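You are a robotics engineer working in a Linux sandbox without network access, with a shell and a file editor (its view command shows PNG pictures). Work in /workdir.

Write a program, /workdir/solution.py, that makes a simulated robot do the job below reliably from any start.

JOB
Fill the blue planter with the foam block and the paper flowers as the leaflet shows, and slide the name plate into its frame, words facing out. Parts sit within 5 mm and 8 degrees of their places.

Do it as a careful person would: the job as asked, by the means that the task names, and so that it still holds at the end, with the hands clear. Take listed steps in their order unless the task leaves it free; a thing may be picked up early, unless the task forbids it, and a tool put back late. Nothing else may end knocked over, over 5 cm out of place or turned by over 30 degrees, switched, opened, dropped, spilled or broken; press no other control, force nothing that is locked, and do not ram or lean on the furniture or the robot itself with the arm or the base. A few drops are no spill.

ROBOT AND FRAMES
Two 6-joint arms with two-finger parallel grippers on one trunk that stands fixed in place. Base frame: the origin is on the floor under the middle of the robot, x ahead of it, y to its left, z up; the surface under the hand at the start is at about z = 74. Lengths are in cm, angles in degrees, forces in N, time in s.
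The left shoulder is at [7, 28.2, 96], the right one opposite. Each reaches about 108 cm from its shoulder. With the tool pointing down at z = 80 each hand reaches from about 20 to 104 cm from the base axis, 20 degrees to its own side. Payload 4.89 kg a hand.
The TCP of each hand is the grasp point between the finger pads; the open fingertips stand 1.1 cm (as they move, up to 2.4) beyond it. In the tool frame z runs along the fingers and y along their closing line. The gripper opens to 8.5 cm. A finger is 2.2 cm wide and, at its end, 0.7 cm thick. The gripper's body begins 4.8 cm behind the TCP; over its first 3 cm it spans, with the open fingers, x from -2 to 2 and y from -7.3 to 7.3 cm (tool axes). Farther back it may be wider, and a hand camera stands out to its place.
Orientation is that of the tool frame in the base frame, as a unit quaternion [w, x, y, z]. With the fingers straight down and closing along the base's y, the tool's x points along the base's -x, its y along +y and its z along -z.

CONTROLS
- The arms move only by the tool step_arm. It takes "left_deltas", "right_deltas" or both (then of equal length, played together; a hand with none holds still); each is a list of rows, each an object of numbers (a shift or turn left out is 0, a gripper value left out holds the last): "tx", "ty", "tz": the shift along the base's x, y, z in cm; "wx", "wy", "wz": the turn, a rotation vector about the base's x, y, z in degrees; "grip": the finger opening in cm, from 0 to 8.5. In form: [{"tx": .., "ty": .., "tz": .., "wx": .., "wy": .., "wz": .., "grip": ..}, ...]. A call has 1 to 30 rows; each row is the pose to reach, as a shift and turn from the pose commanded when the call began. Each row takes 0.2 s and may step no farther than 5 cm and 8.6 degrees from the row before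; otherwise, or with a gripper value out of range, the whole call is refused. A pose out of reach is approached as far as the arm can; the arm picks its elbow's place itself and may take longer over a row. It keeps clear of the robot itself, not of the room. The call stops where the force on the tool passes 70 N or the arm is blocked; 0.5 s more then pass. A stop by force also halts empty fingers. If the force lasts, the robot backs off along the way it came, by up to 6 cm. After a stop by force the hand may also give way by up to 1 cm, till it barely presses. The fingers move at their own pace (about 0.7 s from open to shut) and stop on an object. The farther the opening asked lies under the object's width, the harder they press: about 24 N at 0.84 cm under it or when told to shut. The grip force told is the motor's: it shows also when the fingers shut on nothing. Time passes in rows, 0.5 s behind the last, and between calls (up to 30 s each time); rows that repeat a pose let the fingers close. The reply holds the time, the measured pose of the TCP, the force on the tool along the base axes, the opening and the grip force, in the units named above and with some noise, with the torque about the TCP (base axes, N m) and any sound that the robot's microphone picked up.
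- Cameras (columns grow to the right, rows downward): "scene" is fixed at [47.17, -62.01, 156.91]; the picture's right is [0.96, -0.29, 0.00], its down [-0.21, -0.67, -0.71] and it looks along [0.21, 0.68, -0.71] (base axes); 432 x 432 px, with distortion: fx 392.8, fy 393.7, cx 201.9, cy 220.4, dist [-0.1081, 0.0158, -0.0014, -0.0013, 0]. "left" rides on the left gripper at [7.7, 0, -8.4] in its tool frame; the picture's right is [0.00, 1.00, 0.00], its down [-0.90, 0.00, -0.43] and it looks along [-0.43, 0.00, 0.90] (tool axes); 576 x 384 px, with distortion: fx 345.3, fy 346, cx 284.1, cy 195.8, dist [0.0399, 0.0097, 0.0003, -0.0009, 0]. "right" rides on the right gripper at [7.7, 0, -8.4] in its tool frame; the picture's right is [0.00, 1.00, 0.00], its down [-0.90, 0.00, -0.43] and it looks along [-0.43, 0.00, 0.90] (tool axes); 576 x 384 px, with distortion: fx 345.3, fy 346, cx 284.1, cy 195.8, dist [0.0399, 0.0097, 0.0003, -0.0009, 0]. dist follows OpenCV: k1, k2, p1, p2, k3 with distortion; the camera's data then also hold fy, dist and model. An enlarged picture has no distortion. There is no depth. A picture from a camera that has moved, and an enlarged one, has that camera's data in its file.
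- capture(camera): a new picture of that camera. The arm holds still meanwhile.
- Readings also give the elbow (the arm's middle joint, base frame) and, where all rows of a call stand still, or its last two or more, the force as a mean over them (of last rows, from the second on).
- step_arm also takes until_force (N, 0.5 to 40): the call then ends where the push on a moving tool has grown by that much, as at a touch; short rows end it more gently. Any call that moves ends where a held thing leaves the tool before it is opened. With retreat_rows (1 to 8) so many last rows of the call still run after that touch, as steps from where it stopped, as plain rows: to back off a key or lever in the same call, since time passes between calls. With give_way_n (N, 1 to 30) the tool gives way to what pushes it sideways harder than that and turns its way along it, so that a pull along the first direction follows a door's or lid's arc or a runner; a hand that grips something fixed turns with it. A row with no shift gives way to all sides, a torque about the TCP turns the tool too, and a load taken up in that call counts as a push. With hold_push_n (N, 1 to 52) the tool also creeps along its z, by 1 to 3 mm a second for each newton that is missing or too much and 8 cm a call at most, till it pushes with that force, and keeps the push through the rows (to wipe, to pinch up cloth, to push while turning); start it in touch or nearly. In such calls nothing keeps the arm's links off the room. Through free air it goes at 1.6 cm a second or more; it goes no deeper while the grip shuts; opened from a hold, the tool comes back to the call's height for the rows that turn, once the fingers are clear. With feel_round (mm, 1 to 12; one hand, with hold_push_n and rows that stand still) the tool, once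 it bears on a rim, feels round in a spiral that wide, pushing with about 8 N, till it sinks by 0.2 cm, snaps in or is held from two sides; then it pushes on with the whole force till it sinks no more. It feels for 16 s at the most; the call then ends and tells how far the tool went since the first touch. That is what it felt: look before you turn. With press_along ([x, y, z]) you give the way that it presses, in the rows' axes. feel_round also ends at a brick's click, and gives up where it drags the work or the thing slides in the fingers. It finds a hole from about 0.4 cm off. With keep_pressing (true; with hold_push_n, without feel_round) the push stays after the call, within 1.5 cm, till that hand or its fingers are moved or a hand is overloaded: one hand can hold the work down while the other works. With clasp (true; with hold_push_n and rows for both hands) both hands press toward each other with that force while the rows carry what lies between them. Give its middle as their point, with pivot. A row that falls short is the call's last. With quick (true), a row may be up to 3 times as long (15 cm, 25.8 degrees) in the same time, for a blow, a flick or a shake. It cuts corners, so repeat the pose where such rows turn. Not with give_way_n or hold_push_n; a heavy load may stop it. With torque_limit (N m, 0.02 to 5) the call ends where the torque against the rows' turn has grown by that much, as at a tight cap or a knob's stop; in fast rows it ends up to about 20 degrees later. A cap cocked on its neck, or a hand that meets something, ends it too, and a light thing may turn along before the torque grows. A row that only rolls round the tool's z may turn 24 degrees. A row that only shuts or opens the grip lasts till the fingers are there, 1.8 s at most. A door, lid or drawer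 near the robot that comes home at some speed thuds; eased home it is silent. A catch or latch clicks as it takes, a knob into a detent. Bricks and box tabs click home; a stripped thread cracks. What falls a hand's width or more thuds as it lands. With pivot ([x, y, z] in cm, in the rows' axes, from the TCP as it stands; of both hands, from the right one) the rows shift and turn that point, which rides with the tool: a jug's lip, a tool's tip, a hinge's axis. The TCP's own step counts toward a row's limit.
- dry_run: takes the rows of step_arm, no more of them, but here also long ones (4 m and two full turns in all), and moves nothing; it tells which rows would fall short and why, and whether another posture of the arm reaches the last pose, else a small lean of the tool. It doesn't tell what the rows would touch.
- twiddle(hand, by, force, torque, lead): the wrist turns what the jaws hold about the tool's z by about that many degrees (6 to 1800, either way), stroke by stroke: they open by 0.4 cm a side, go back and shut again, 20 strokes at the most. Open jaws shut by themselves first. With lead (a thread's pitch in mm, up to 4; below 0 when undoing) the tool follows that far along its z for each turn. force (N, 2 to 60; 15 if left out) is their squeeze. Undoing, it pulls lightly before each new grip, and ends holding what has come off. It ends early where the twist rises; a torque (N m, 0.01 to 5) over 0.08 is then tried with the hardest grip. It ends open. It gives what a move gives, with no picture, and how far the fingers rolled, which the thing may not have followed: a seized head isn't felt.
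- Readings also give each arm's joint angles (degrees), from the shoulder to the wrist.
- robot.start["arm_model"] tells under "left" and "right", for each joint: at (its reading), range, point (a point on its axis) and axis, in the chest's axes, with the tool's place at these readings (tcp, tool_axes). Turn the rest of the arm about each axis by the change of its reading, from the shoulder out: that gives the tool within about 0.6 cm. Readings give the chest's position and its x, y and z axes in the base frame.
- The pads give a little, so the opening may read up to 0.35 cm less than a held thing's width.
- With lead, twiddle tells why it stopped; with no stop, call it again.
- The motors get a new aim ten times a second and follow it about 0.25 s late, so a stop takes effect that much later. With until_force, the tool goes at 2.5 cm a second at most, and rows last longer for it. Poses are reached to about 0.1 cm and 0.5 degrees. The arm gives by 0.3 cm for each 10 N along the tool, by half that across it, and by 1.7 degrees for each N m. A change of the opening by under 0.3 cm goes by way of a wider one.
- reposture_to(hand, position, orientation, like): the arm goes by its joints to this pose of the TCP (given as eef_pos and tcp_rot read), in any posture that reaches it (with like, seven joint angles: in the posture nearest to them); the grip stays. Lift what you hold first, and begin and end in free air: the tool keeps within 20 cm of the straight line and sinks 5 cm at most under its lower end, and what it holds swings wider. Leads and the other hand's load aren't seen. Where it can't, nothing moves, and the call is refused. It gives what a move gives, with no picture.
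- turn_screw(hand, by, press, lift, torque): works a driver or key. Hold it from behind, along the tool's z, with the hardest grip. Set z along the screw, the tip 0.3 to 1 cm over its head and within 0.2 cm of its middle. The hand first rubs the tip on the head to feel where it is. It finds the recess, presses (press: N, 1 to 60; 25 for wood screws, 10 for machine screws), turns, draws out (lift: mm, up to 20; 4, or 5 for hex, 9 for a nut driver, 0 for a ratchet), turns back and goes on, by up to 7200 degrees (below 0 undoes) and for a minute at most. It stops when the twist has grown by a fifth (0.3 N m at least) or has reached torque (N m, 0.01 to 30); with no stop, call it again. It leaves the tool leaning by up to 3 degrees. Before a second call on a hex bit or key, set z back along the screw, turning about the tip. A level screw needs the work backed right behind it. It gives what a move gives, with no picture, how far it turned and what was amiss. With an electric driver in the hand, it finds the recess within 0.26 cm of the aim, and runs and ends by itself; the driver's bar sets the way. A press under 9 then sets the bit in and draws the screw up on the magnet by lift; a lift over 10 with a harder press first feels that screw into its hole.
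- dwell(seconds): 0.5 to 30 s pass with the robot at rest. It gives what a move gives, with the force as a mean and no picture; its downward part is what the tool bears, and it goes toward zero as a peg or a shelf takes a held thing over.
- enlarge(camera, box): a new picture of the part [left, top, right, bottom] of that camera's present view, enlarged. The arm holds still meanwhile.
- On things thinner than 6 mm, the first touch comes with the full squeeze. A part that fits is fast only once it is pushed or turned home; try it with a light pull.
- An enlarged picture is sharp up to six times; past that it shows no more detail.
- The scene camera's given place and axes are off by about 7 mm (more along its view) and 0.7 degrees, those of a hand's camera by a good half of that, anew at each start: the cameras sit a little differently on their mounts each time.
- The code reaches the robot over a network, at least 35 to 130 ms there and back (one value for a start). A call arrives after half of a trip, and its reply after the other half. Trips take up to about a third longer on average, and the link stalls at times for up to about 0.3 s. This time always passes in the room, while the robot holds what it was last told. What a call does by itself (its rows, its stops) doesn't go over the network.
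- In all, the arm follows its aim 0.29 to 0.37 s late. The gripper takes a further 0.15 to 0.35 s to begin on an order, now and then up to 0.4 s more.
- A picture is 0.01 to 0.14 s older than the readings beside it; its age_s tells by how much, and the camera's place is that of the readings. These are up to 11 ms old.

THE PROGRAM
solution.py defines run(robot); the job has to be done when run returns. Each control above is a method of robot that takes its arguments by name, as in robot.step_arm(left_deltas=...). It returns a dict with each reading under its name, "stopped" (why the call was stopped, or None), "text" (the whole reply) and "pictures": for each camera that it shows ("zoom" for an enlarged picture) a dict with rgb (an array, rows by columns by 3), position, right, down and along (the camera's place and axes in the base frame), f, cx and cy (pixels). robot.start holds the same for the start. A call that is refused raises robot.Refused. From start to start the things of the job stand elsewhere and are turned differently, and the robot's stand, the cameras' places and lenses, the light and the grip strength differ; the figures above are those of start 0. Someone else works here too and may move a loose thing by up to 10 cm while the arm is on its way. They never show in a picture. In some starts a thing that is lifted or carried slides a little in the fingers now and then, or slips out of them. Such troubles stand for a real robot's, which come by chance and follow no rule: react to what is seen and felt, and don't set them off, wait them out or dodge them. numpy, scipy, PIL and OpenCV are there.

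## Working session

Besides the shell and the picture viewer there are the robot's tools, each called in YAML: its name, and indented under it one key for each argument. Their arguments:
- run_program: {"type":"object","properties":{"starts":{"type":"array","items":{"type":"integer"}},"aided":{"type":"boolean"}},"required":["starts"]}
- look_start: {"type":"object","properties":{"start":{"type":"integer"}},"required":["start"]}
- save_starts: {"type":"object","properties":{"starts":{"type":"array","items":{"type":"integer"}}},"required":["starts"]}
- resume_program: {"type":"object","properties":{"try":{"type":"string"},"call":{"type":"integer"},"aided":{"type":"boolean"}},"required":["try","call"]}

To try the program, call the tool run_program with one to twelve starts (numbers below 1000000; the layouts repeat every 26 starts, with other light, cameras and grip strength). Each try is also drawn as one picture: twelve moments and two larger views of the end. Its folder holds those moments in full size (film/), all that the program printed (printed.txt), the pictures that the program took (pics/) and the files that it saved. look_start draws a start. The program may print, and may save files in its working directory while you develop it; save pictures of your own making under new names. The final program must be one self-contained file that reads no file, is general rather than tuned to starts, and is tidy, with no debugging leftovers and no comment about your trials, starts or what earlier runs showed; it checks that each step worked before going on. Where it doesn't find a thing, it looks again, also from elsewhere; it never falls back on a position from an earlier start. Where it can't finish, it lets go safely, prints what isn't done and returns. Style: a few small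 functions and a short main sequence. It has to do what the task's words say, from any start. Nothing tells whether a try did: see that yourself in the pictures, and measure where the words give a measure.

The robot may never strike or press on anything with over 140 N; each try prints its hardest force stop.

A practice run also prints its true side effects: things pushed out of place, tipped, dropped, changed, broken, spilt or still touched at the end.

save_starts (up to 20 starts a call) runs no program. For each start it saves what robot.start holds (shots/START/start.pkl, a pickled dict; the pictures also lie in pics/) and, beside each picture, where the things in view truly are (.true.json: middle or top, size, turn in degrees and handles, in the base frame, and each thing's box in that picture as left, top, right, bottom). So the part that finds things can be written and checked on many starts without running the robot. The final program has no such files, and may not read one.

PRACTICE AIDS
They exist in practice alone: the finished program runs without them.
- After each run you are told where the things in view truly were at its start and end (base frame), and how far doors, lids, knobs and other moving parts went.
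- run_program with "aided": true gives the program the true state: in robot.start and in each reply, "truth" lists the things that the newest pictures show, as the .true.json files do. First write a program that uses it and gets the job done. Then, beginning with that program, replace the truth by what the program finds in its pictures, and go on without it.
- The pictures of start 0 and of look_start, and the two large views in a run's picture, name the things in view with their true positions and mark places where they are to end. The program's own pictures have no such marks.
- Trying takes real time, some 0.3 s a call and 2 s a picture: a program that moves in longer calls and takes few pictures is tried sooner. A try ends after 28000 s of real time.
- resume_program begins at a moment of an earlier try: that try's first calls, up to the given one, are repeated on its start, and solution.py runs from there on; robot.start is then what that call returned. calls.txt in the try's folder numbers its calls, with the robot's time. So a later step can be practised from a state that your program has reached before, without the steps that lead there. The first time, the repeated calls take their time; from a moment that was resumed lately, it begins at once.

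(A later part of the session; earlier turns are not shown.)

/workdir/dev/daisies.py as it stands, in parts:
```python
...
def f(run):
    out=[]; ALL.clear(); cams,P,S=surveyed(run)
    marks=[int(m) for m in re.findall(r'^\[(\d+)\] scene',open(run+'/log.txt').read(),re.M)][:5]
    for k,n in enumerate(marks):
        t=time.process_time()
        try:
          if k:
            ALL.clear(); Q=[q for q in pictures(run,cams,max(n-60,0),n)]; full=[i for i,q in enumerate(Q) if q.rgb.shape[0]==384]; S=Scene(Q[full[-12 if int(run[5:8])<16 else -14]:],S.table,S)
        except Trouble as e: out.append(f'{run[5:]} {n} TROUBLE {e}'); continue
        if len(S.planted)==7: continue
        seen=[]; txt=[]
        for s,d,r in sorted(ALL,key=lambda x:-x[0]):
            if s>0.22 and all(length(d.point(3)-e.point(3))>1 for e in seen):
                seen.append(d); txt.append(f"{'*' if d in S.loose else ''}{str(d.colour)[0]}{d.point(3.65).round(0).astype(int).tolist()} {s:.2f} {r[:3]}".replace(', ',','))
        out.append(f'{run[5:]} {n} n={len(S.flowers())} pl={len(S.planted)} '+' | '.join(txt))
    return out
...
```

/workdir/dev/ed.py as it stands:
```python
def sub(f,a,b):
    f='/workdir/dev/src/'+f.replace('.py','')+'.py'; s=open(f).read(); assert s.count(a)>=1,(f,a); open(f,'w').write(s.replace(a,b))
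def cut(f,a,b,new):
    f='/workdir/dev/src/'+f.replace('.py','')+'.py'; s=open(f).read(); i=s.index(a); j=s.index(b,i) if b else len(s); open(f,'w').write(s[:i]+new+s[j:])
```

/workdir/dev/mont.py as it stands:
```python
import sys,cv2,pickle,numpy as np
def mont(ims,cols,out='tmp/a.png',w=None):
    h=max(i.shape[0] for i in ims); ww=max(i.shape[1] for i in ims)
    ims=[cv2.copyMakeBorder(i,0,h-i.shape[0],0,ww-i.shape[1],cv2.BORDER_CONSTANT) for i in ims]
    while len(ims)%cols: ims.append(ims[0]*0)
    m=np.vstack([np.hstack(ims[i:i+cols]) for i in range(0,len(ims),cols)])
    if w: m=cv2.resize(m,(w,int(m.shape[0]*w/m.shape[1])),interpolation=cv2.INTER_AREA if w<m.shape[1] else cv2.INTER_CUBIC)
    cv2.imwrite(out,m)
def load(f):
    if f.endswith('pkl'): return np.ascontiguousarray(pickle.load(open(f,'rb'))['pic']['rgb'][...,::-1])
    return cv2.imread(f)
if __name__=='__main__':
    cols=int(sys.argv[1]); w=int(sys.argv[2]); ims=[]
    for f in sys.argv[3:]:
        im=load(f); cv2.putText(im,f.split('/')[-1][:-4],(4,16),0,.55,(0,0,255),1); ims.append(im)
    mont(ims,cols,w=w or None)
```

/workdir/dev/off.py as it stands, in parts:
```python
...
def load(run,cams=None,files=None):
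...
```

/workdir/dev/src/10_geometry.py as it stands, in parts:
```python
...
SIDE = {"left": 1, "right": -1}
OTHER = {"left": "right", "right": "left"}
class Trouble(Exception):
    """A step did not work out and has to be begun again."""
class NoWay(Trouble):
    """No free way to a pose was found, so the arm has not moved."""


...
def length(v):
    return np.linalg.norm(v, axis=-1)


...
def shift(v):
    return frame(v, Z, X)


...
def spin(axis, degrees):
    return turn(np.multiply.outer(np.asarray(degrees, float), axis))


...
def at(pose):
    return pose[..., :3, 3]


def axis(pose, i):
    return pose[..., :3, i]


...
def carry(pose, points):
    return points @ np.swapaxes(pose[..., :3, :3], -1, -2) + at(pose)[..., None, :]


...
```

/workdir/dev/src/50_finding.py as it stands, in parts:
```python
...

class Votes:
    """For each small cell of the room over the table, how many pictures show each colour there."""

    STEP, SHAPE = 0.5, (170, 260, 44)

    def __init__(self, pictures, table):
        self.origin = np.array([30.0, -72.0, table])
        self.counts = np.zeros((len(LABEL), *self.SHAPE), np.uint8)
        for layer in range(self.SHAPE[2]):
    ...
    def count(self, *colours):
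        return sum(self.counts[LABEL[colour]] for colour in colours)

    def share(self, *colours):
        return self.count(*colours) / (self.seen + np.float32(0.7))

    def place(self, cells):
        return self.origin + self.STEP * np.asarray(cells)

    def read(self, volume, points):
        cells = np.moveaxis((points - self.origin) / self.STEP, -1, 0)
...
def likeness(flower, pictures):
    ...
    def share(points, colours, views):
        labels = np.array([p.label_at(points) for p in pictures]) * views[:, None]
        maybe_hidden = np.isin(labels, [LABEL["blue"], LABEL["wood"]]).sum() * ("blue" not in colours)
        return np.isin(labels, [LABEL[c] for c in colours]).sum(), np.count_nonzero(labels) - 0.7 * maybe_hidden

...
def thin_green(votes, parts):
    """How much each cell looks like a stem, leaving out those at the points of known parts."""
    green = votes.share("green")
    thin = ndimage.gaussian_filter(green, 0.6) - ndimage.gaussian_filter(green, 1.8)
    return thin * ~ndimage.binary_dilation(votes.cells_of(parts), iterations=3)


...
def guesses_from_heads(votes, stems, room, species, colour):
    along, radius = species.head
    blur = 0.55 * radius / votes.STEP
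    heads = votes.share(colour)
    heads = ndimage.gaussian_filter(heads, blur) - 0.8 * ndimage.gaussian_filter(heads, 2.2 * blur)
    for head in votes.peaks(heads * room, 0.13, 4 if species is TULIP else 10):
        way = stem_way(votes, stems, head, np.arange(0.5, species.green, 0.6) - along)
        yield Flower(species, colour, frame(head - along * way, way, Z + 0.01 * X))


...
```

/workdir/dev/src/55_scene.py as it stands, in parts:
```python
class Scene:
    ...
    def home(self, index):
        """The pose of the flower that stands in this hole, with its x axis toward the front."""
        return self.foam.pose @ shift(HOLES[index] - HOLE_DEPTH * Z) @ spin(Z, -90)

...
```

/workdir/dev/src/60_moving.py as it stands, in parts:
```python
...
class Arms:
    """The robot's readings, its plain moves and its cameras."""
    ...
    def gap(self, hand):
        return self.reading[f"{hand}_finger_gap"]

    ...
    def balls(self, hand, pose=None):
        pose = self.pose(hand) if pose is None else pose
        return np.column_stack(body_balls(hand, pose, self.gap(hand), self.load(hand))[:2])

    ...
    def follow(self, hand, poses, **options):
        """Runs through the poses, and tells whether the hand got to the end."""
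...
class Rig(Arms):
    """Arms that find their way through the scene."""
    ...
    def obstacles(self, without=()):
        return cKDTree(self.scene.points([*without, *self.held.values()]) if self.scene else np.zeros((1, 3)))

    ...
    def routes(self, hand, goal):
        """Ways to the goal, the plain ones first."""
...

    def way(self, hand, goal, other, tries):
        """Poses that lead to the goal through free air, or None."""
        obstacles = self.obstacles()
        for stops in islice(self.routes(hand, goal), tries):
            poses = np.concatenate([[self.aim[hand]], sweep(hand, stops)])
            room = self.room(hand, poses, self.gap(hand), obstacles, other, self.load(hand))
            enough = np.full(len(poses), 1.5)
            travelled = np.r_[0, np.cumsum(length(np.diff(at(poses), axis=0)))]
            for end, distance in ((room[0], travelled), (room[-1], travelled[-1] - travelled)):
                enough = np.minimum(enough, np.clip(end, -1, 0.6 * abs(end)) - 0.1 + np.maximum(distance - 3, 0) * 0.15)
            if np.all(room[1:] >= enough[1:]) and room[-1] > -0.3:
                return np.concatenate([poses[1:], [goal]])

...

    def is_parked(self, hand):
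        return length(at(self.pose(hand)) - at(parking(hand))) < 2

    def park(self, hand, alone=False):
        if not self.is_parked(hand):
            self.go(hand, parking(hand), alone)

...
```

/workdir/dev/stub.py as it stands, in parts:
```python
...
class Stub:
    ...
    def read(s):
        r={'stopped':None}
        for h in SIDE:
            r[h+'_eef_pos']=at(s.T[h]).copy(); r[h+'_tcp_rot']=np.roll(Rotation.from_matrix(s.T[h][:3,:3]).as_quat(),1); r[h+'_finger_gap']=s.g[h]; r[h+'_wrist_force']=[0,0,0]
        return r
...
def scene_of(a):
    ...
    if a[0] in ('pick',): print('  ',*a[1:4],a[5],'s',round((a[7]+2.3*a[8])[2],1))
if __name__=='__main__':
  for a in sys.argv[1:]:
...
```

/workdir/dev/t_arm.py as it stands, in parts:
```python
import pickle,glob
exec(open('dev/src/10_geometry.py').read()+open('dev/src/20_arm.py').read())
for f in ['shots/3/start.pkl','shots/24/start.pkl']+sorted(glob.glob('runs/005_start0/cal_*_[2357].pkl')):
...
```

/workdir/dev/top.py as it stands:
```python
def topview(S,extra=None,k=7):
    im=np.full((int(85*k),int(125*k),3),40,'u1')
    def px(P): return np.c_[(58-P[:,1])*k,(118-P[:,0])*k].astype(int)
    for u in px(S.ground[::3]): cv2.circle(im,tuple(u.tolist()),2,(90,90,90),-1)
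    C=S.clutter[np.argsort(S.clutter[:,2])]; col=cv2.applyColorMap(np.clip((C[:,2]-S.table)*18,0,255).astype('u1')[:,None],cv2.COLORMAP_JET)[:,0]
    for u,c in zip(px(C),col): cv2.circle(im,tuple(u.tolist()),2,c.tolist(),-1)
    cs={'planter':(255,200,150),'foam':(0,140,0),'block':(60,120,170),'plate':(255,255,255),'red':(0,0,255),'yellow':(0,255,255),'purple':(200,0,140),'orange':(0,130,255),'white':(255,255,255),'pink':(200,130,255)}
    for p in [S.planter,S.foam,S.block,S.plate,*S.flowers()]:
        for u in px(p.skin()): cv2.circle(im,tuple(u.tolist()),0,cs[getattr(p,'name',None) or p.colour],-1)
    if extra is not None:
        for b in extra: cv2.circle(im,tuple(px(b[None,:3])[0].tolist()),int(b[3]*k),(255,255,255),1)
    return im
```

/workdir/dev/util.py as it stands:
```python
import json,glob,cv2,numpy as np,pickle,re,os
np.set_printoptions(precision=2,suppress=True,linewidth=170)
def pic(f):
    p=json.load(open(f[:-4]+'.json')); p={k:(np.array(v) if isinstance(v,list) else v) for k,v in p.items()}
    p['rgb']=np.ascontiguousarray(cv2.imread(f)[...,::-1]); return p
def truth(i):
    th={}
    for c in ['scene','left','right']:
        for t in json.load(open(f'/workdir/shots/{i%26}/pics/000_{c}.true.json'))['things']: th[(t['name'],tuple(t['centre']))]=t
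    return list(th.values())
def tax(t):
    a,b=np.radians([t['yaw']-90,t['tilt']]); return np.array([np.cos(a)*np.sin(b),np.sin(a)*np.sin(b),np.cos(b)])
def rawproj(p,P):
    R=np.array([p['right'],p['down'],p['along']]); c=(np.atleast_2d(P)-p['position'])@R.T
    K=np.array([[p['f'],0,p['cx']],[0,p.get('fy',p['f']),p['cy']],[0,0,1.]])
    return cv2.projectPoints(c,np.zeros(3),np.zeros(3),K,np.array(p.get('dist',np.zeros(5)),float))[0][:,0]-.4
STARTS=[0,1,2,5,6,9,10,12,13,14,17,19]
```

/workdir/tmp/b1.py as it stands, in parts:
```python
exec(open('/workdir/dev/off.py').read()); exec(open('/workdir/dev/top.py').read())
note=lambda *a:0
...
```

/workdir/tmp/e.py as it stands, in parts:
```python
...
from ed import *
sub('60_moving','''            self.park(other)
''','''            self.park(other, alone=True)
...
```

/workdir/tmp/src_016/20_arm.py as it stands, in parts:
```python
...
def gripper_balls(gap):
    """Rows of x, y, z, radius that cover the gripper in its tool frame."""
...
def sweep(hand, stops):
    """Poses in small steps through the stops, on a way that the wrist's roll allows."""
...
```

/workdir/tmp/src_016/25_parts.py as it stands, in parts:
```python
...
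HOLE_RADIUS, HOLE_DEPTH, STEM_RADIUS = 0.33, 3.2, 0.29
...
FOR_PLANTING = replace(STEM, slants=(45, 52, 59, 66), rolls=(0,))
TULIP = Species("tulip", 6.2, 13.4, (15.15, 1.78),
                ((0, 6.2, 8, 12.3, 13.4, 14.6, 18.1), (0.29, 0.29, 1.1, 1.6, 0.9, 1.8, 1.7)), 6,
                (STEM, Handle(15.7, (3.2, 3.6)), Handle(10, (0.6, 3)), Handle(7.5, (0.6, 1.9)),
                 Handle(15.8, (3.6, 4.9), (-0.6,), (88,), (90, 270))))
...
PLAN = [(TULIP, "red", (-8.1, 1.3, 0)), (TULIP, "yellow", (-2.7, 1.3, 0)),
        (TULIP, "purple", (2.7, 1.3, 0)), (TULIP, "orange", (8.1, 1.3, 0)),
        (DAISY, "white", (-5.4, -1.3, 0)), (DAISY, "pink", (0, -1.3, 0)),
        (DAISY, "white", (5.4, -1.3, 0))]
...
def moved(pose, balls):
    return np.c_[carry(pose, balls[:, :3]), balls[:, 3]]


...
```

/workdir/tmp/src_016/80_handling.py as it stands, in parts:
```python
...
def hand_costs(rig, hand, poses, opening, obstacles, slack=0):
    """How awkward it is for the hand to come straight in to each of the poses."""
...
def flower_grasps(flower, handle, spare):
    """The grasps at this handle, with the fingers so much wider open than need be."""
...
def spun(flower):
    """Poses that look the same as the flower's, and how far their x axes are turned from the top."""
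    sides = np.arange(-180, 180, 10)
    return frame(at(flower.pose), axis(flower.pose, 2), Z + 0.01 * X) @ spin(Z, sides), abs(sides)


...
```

View /workdir/tmp/a.png

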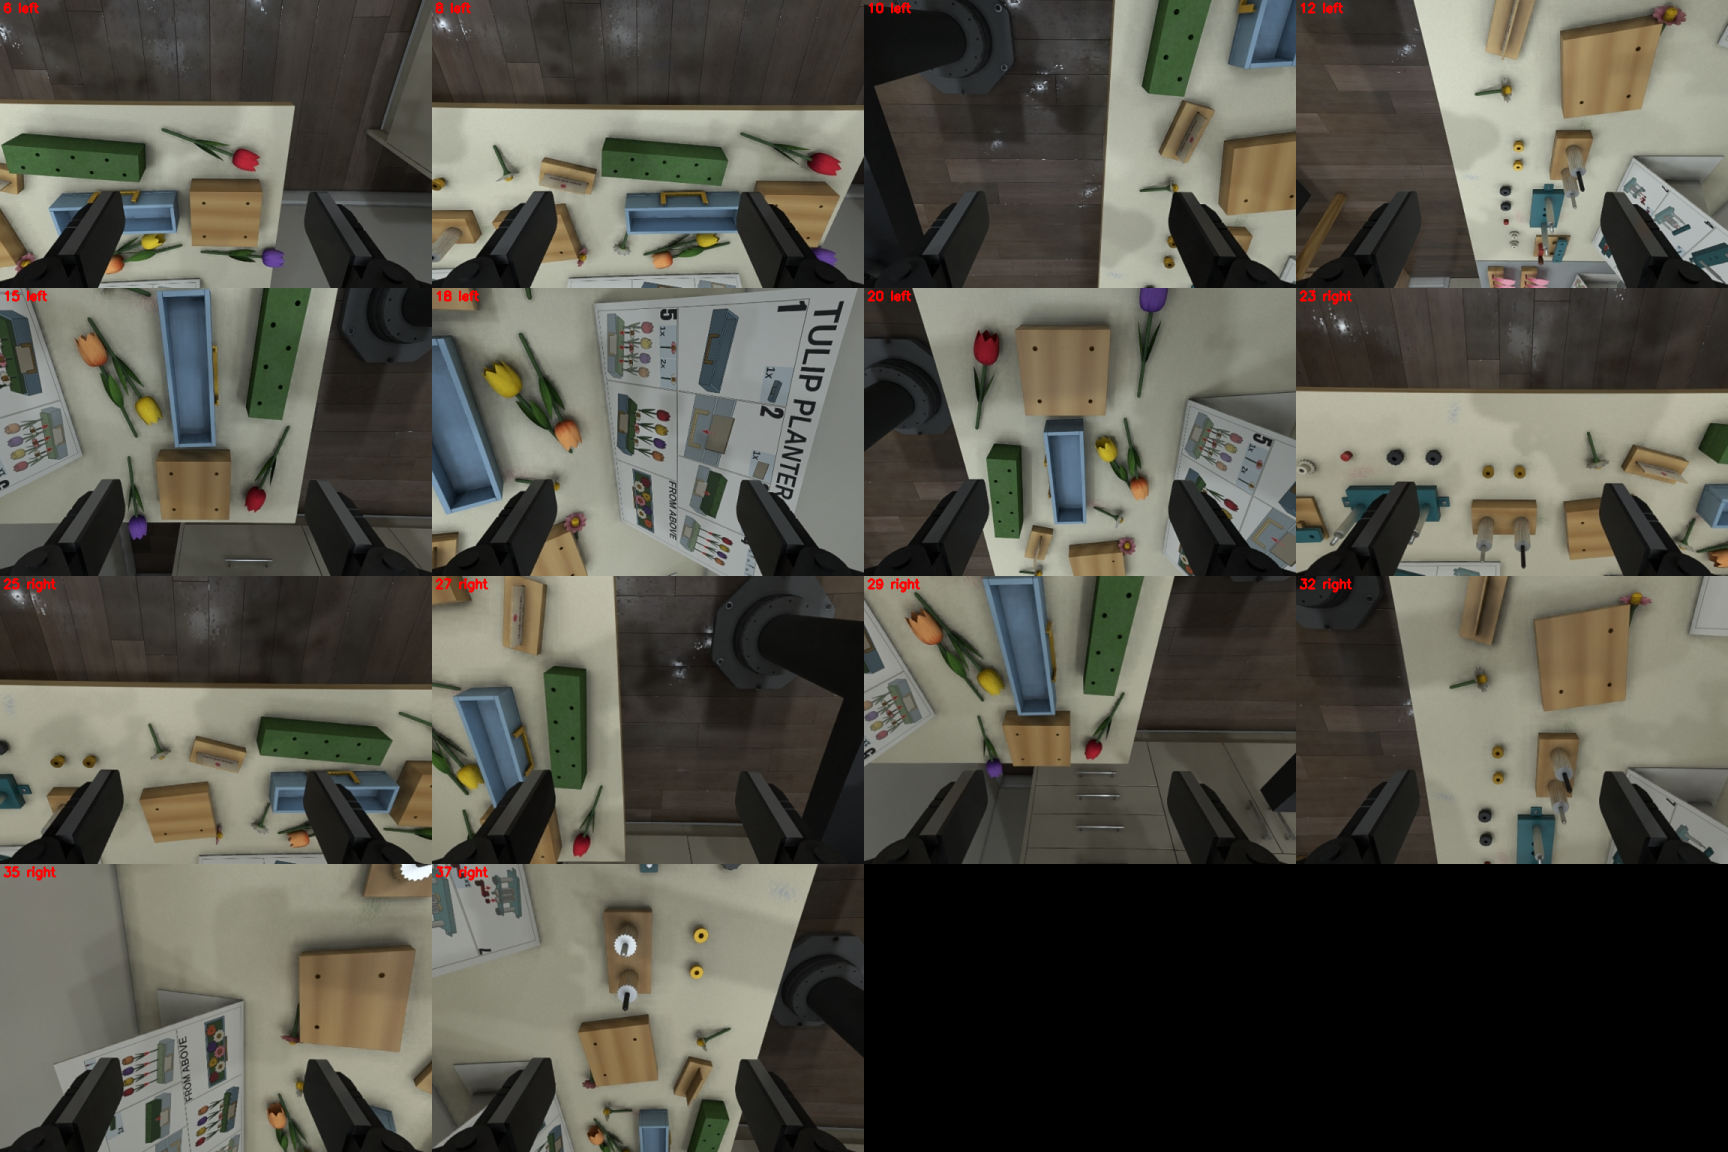

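```bash
cd /workdir; cat > tmp/b2.py <<'E'
exec(open('/workdir/dev/stub.py').read().split("if __name__")[0]); exec(open('/workdir/dev/top.py').read())
np.set_printoptions(precision=1,suppress=True,linewidth=220)
ims=[]
for a in ('116b','90b'):
    R=Stub(); rig=Rig(R); rig.scene=S=scene_of(a); rig.table=S.table; ims.append(topview(S))
    for f in S.loose:
        if f.species is not TULIP: continue
        index=[c for _,c,_ in PLAN].index(f.colour); print(a,f,at(f.pose),axis(f.pose,2))
        sides=np.arange(-120,121,10); grasps=flower_grasps(f,FOR_PLANTING,0.7)
        lowest = carry(grasps.poses, gripper_balls(grasps.opening)[:13, :3])[..., 2].min(1); lifts = np.maximum(HOLE_DEPTH + 0.5 - lowest, 0.3)
        goals = S.home(index) @ spin(Z, sides)[:, None] @ shift(np.outer(lifts, Z)); ob=rig.obstacles([f])
        for h in SIDE:
            e=hand_costs(rig,h,goals@grasps.poses,grasps.opening,ob); b=hand_costs(rig,h,spun(f)[0][:,None]@grasps.poses,grasps.opening,ob)
            print('  ',h,'end',e.min(0),'sides',sides[np.isfinite(e.min(1))]); print('      begin',b.min(0))
mont(ims,2,w=1800)
E
python tmp/b2.py
```

```text
(no output)
```

View /workdir/tmp/a.png

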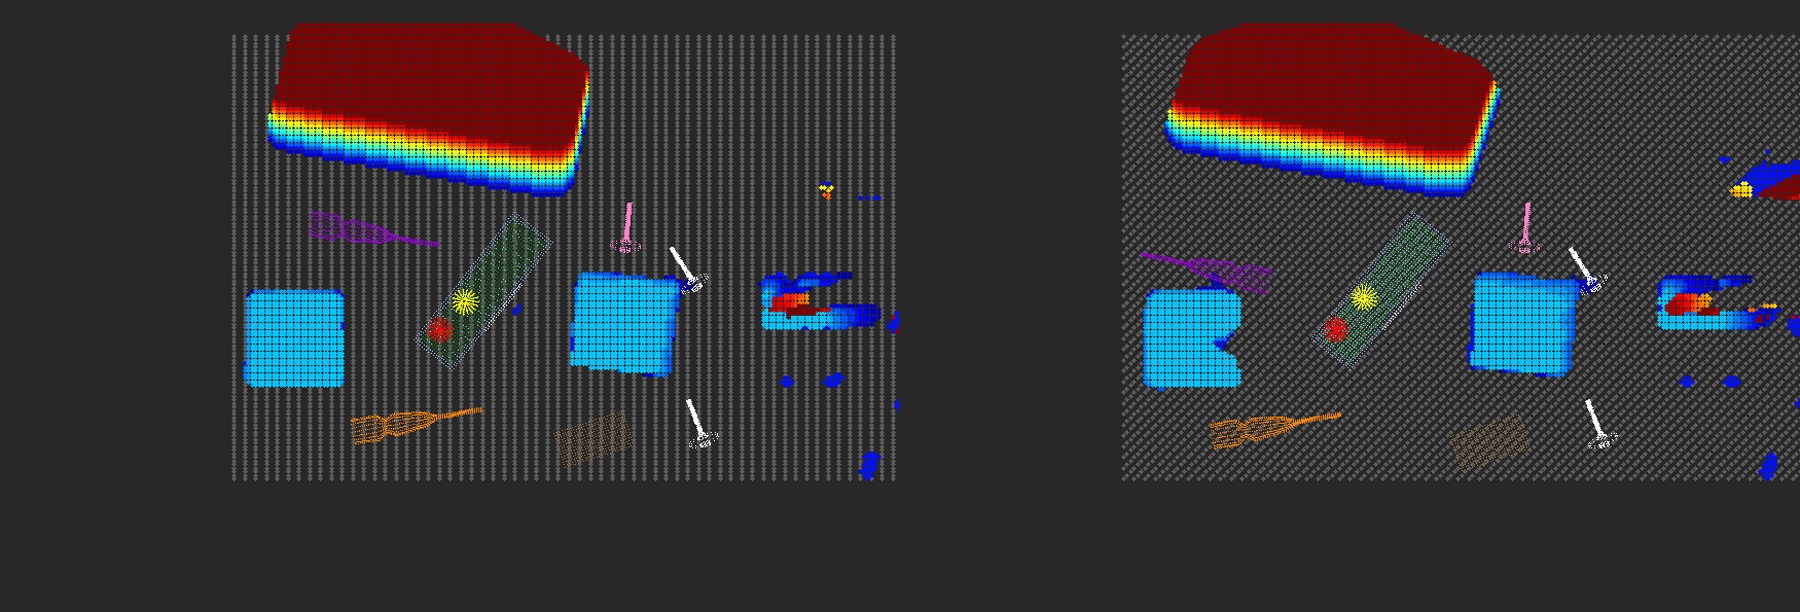

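```bash
cd /workdir; sed -i 's/S=scene_of(a)/S=port(scene_of(a))/' tmp/b2.py; python tmp/b2.py
```

```text
116b purple tulip [84.  -2.8 74.3] [0.2 1.  0.1]
   left end [inf inf inf inf inf inf inf inf inf inf inf inf inf inf inf inf] sides []
      begin [inf inf inf inf inf inf inf inf 1.7 inf inf inf 1.5 1.7 inf inf]
   right end [1.5 1.5 1.6 1.5 1.5 1.5 1.5 1.5 1.6 inf inf inf inf inf inf inf] sides [-20 -10   0  10  20  30  40  50  60  70]
      begin [inf inf inf inf inf inf inf inf inf inf inf inf inf inf inf inf]
116b orange tulip [61.1 -8.8 74.3] [-0.2  1.   0.1]
   left end [inf inf inf inf inf inf inf inf inf inf inf inf inf inf inf inf] sides []
      begin [inf inf inf inf inf inf inf inf 1.9 inf inf inf 1.7 1.9 inf inf]
   right end [1.5 1.5 1.5 1.5 1.5 1.5 1.5 1.5 1.3 1.4 1.5 1.5 inf inf inf inf] sides [-30 -20 -10   0  10  20  30  40  50  60]
      begin [inf inf inf inf inf inf inf inf inf inf inf inf 1.4 1.6 inf inf]
90b purple tulip [82.8 24.3 74.3] [-0.2 -1.   0.1]
   left end [inf inf inf inf inf inf inf inf inf inf inf inf inf inf inf inf] sides []
      begin [inf inf inf inf inf inf inf inf inf inf inf inf 1.8 inf inf inf]
   right end [1.5 1.5 1.6 1.5 1.5 1.5 1.5 1.5 1.5 1.6 1.6 1.5 inf inf inf inf] sides [-20 -10   0  10  20  30  40  50  60  70]
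      begin [inf inf inf inf inf inf inf inf inf inf inf inf inf inf inf inf]
90b orange tulip [60.4 -3.1 74.5] [-0.2  1.   0.1]
   left end [inf inf inf inf inf inf inf inf inf inf inf inf inf inf inf inf] sides []
      begin [1.8 inf inf inf 1.6 1.8 inf inf 1.4 1.6 1.8 inf 1.2 1.4 1.6 inf]
   right end [1.5 1.5 1.5 1.5 1.5 1.5 1.5 1.5 1.3 1.4 1.5 1.5 inf inf inf inf] sides [-30 -20 -10   0  10  20  30  40  50  60]
      begin [inf inf inf inf inf inf inf inf 1.7 inf inf inf 1.1 1.3 1.6 inf]
```

```bash
cd /workdir; grep -h "out of reach" runs/01[4567]*/log.txt | cut -c1-220; cat > tmp/c1.py <<'E'
exec(open('/workdir/dev/off.py').read())
np.set_printoptions(precision=1,suppress=True,linewidth=220)
for run,n in (('runs/017_start105',440),('runs/017_start105',479),('runs/017_start112',86)):
    r=pickle.load(open(run+'/calls.pkl','rb'))[n-1][2]; A=Arms(type('R',(),{'start':r})); a,b=A.balls('left'),A.balls('right')
    d=length(a[:,None,:3]-b[:,:3])-a[:,None,3]-b[:,3]; i,j=np.unravel_index(d.argmin(),d.shape); print(d.min(),i-len(a),j-len(b),a[i],b[j],r['left_elbow'],r['right_elbow'],b[-1])
    # upper arm
    sh=np.array([6,-42,96.]); up=sh+np.linspace(0,1,8)[:,None]*(b[-1,:3]-sh); print(' upper',(length(a[:,None,:3]-up)-a[:,None,3]-7.5).min())
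E
python tmp/c1.py
```

```text
[440]   robot: None ['left hand out of reach, approached as far as the arm can: row 22 (row 22: the arm would meet the other arm; short by 0.6 cm and 3.0 degrees)']
[479]   robot: None ['left hand out of reach, approached as far as the arm can: row 21 (row 21: the arm would meet the other arm; short by 0.7 cm and 3.0 degrees)']
[86]   robot: None ['left hand out of reach, approached as far as the arm can: row 12 (row 12: the arm would meet the other arm; short by 0.7 cm and 0.0 degrees)']
12.63820349453341 -11 -2 [ 39.2 -23.1 129.    7.5] [ 33.7 -50.  132.2   7.5] [19.95, 23.6, 131.79] [27.93, -47.52, 132.18] [ 27.4 -48.2 132.2   7.5]
 upper 12.910764737063328
12.009979792178385 -11 -2 [ 39.1 -21.8 129.2   7.5] [ 34.7 -48.3 131.9   7.5] [19.49, 24.16, 132.48] [28.44, -46.35, 131.76] [ 28.3 -46.9 131.9   7.5]
 upper 12.47073588120205
13.379101364846779 -12 -1 [ 46.1 -14.5 115.1   7.5] [ 45.8 -42.5 110.8   7.5] [23.17, 24.95, 130.87] [45.62, -41.77, 110.62] [ 45.8 -42.5 110.8   7.5]
 upper 13.379101364846779
```

```bash
cd /workdir; python - <<'E'
exec(open('dev/ed.py').read())
cut('60_moving','    def way(self','    def is_parked','''    def travel(self, hand, goal, tries):
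        """Takes the first of so many routes to the goal that leads through free air."""
        obstacles, other = self.obstacles(), self.balls(OTHER[hand])
        for stops in islice(self.routes(hand, goal), tries):
            poses = np.concatenate([[self.aim[hand]], sweep(hand, stops)])
            room = self.room(hand, poses, self.gap(hand), obstacles, other, self.load(hand))
            enough = np.full(len(poses), 1.5)
            travelled = np.r_[0, np.cumsum(length(np.diff(at(poses), axis=0)))]
            for end, distance in ((room[0], travelled), (room[-1], travelled[-1] - travelled)):
                enough = np.minimum(enough, np.clip(end, -1, 0.6 * abs(end)) - 0.1 + np.maximum(distance - 3, 0) * 0.15)
            if np.all(room[1:] >= enough[1:]) and room[-1] > -0.3:
                if self.follow(hand, np.concatenate([poses[1:], [goal]])):
                    return
                if self.reading["stopped"]:
                    raise Trouble(f"the {hand} arm was held up")
                break
        raise NoWay(f"there is no free way for the {hand} arm")

    def go(self, hand, goal, alone=False):
        """Brings the hand to the goal; the other hand makes way if it has to and is empty."""
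        other = OTHER[hand]
        if not (alone or other in self.held or self.is_parked(other)):
            with suppress(NoWay):
                return self.travel(hand, goal, 5)
            self.park(other, alone=True)
        self.travel(hand, goal, 65)

''')
sub('10_geometry','"""No free way to a pose was found, so the arm has not moved."""','"""An arm cannot get to a pose, but it has touched nothing."""')
sub('50_finding','''    def share(self, *colours):
        return self.count(*colours) / (self.seen + np.float32(0.7))
''','''    def share(self, *colours):
        return self.count(*colours) / (self.seen + np.float32(0.7))

    def open_share(self, colour):
        """The colour's share among the pictures in which no block or planter may hide the cell."""
        return self.count(colour) / (self.seen - np.float32(HIDING) * self.count("wood", "blue") + np.float32(0.7))
''')
sub('50_finding','class Votes:','HIDING = 0.85       # how likely wood or blue at a flower\'s place stands in front of it\n\n\nclass Votes:')
sub('50_finding','- 0.7 * maybe_hidden','- HIDING * maybe_hidden')
sub('50_finding','green = votes.share("green")','green = votes.open_share("green")')
sub('50_finding','heads = votes.share(colour)','heads = votes.open_share(colour)')
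E
sed -i 's/str(d.colour)\[0\]/str(d.colour)[0]/; s/if s>0.22 and/if s>0.2 and d.colour and/; s/{s:.2f} {r\[:3\]}/{s:.2f}/' dev/daisies.py; timeout 570 python dev/daisies.py runs/017_start{122,116,105,108,112,113,115,119,120,127} runs/016_start{103,92}
```

```text
017_start122 52 n=6 pl=0 *w[65,-23,75] 0.78 | *w[85,-1,75] 0.53 | p[90,-13,75] 0.25
017_start122 399 n=6 pl=6 p[90,-13,76] 0.26
017_start122 442 n=6 pl=6 p[90,-13,76] 0.23
017_start122 485 n=7 pl=6 *p[90,-13,75] 0.33 | w[80,25,74] 0.20
017_start122 528 n=6 pl=6 
017_start116 54 n=7 pl=0 *p[86,-29,75] 0.71 | *w[59,-39,75] 0.70 | *w[81,-37,75] 0.56 | w[70,12,82] 0.23
017_start116 266 n=7 pl=2 *w[59,-39,75] 0.71 | *p[86,-29,75] 0.66 | *w[81,-37,75] 0.62
017_start116 373 n=7 pl=2 *w[59,-39,75] 0.71 | *p[86,-29,75] 0.71 | *w[81,-37,75] 0.71
017_start116 478 n=7 pl=2 *p[86,-29,75] 0.74 | *w[59,-39,75] 0.68 | *w[81,-37,75] 0.65
017_start116 586 n=7 pl=2 *p[86,-29,75] 0.68 | *w[81,-37,75] 0.67 | *w[59,-39,75] 0.66
017_start105 51 n=7 pl=0 *w[75,-1,75] 0.79 | *p[72,-15,75] 0.68 | *w[75,-39,75] 0.66
017_start105 207 n=7 pl=1 *w[75,-1,75] 0.80 | *p[72,-15,75] 0.70 | *w[75,-39,75] 0.69
017_start108 54 n=7 pl=0 *w[82,-32,75] 0.71 | *w[88,-5,75] 0.65 | *p[72,-32,75] 0.44
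017_start112 53 n=7 pl=0 *w[87,-20,75] 0.67 | *w[66,-44,75] 0.43 | *p[97,-42,75] 0.35
017_start112 125 n=7 pl=0 *w[87,-20,75] 0.63 | *p[97,-42,75] 0.50 | *w[66,-44,75] 0.46
017_start113 53 n=7 pl=0 *w[48,-35,75] 0.77 | *w[57,-10,75] 0.60 | *p[60,-49,75] 0.52
017_start115 53 n=7 pl=0 *w[76,-23,75] 0.47 | *p[79,-41,75] 0.38 | *w[72,-46,75] 0.37
017_start115 158 n=7 pl=0 *w[76,-23,75] 0.53 | *w[72,-46,75] 0.44 | *p[57,-49,75] 0.43
017_start119 51 n=7 pl=0 *w[74,5,75] 0.82 | *w[76,-26,75] 0.67 | *p[77,-40,75] 0.48
017_start119 168 n=7 pl=0 *w[74,5,75] 0.79 | *w[76,-26,75] 0.76 | *p[77,-40,75] 0.52 | w[52,-35,78] 0.22
017_start120 53 n=7 pl=0 *w[93,-32,75] 0.78 | *w[90,-16,75] 0.74 | *p[64,-34,75] 0.68 | w[63,26,76] 0.28
017_start127 53 n=7 pl=0 *w[60,-32,75] 0.80 | *w[100,-25,75] 0.65 | *p[69,-31,75] 0.42
016_start103 52 n=7 pl=0 *w[70,-32,75] 0.72 | *w[100,-26,75] 0.67 | *p[89,-6,75] 0.51 | w[77,6,78] 0.28
016_start103 122 n=7 pl=0 *w[70,-32,75] 0.68 | *w[99,-26,75] 0.67 | *p[63,-41,75] 0.50
016_start103 158 n=7 pl=0 *w[70,-32,75] 0.67 | *w[100,-26,75] 0.55 | *p[63,-41,75] 0.43
016_start103 203 n=7 pl=0 *w[70,-32,75] 0.67 | *w[99,-26,75] 0.62 | *p[63,-41,75] 0.51 | w[89,17,76] 0.28
016_start103 438 n=7 pl=5 *w[64,-2,75] 0.74 | *p[63,-41,75] 0.43
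016_start92 52 n=7 pl=0 *w[65,-43,75] 0.75 | *w[78,-29,75] 0.68 | *p[58,-16,75] 0.64 | w[42,-1,75] 0.24
```

```bash
cd /workdir; ls; ls dev dev/src runs | head -150; wc -l dev/src/*
```

```text
dev
pics
runs
shots
solution.py
start0
tmp
dev:
base.py
base2.py
build.sh
cal0.py
calls.py
col.py
col2.py
daisies.py
dry.py
ed.py
g.py
m.py
mont.py
off.py
p1.py
p2.py
p3.py
p4.py
p5.py
p6.py
p7.py
rec.py
rect.py
show.py
src
src_v1
stub.py
stubs.sh
surveys.py
t_arm.py
top.py
util.py

dev/src:
10_geometry.py
20_arm.py
25_parts.py
30_pictures.py
40_measuring.py
50_finding.py
55_scene.py
60_moving.py
70_survey.py
80_handling.py
90_steps.py

runs:
003_start17
004_start0
005_start0
006_start0
007_start0
008_start0
008_start1
008_start10
008_start12
008_start13
008_start14
008_start17
008_start19
008_start2
008_start5
008_start6
008_start9
009_start22
010_start0
010_start1
010_start2
011_start15
011_start21
011_start22
011_start25
012_start0
012_start5
012_start7
013_start0
013_start7
014_start26
014_start29
014_start32
014_start39
015_start64
015_start66
015_start69
015_start71
015_start72
015_start73
015_start74
015_start75
015_start76
015_start77
016_start100
016_start101
016_start103
016_start80
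016_start83
016_start88
016_start90
016_start92
017_start105
017_start108
017_start112
017_start113
017_start115
017_start116
017_start119
017_start120
017_start122
017_start127
  115 dev/src/10_geometry.py
   85 dev/src/20_arm.py
  119 dev/src/25_parts.py
   93 dev/src/30_pictures.py
  186 dev/src/40_measuring.py
  215 dev/src/50_finding.py
   95 dev/src/55_scene.py
  217 dev/src/60_moving.py
   74 dev/src/70_survey.py
  157 dev/src/80_handling.py
  273 dev/src/90_steps.py
 1629 total
```

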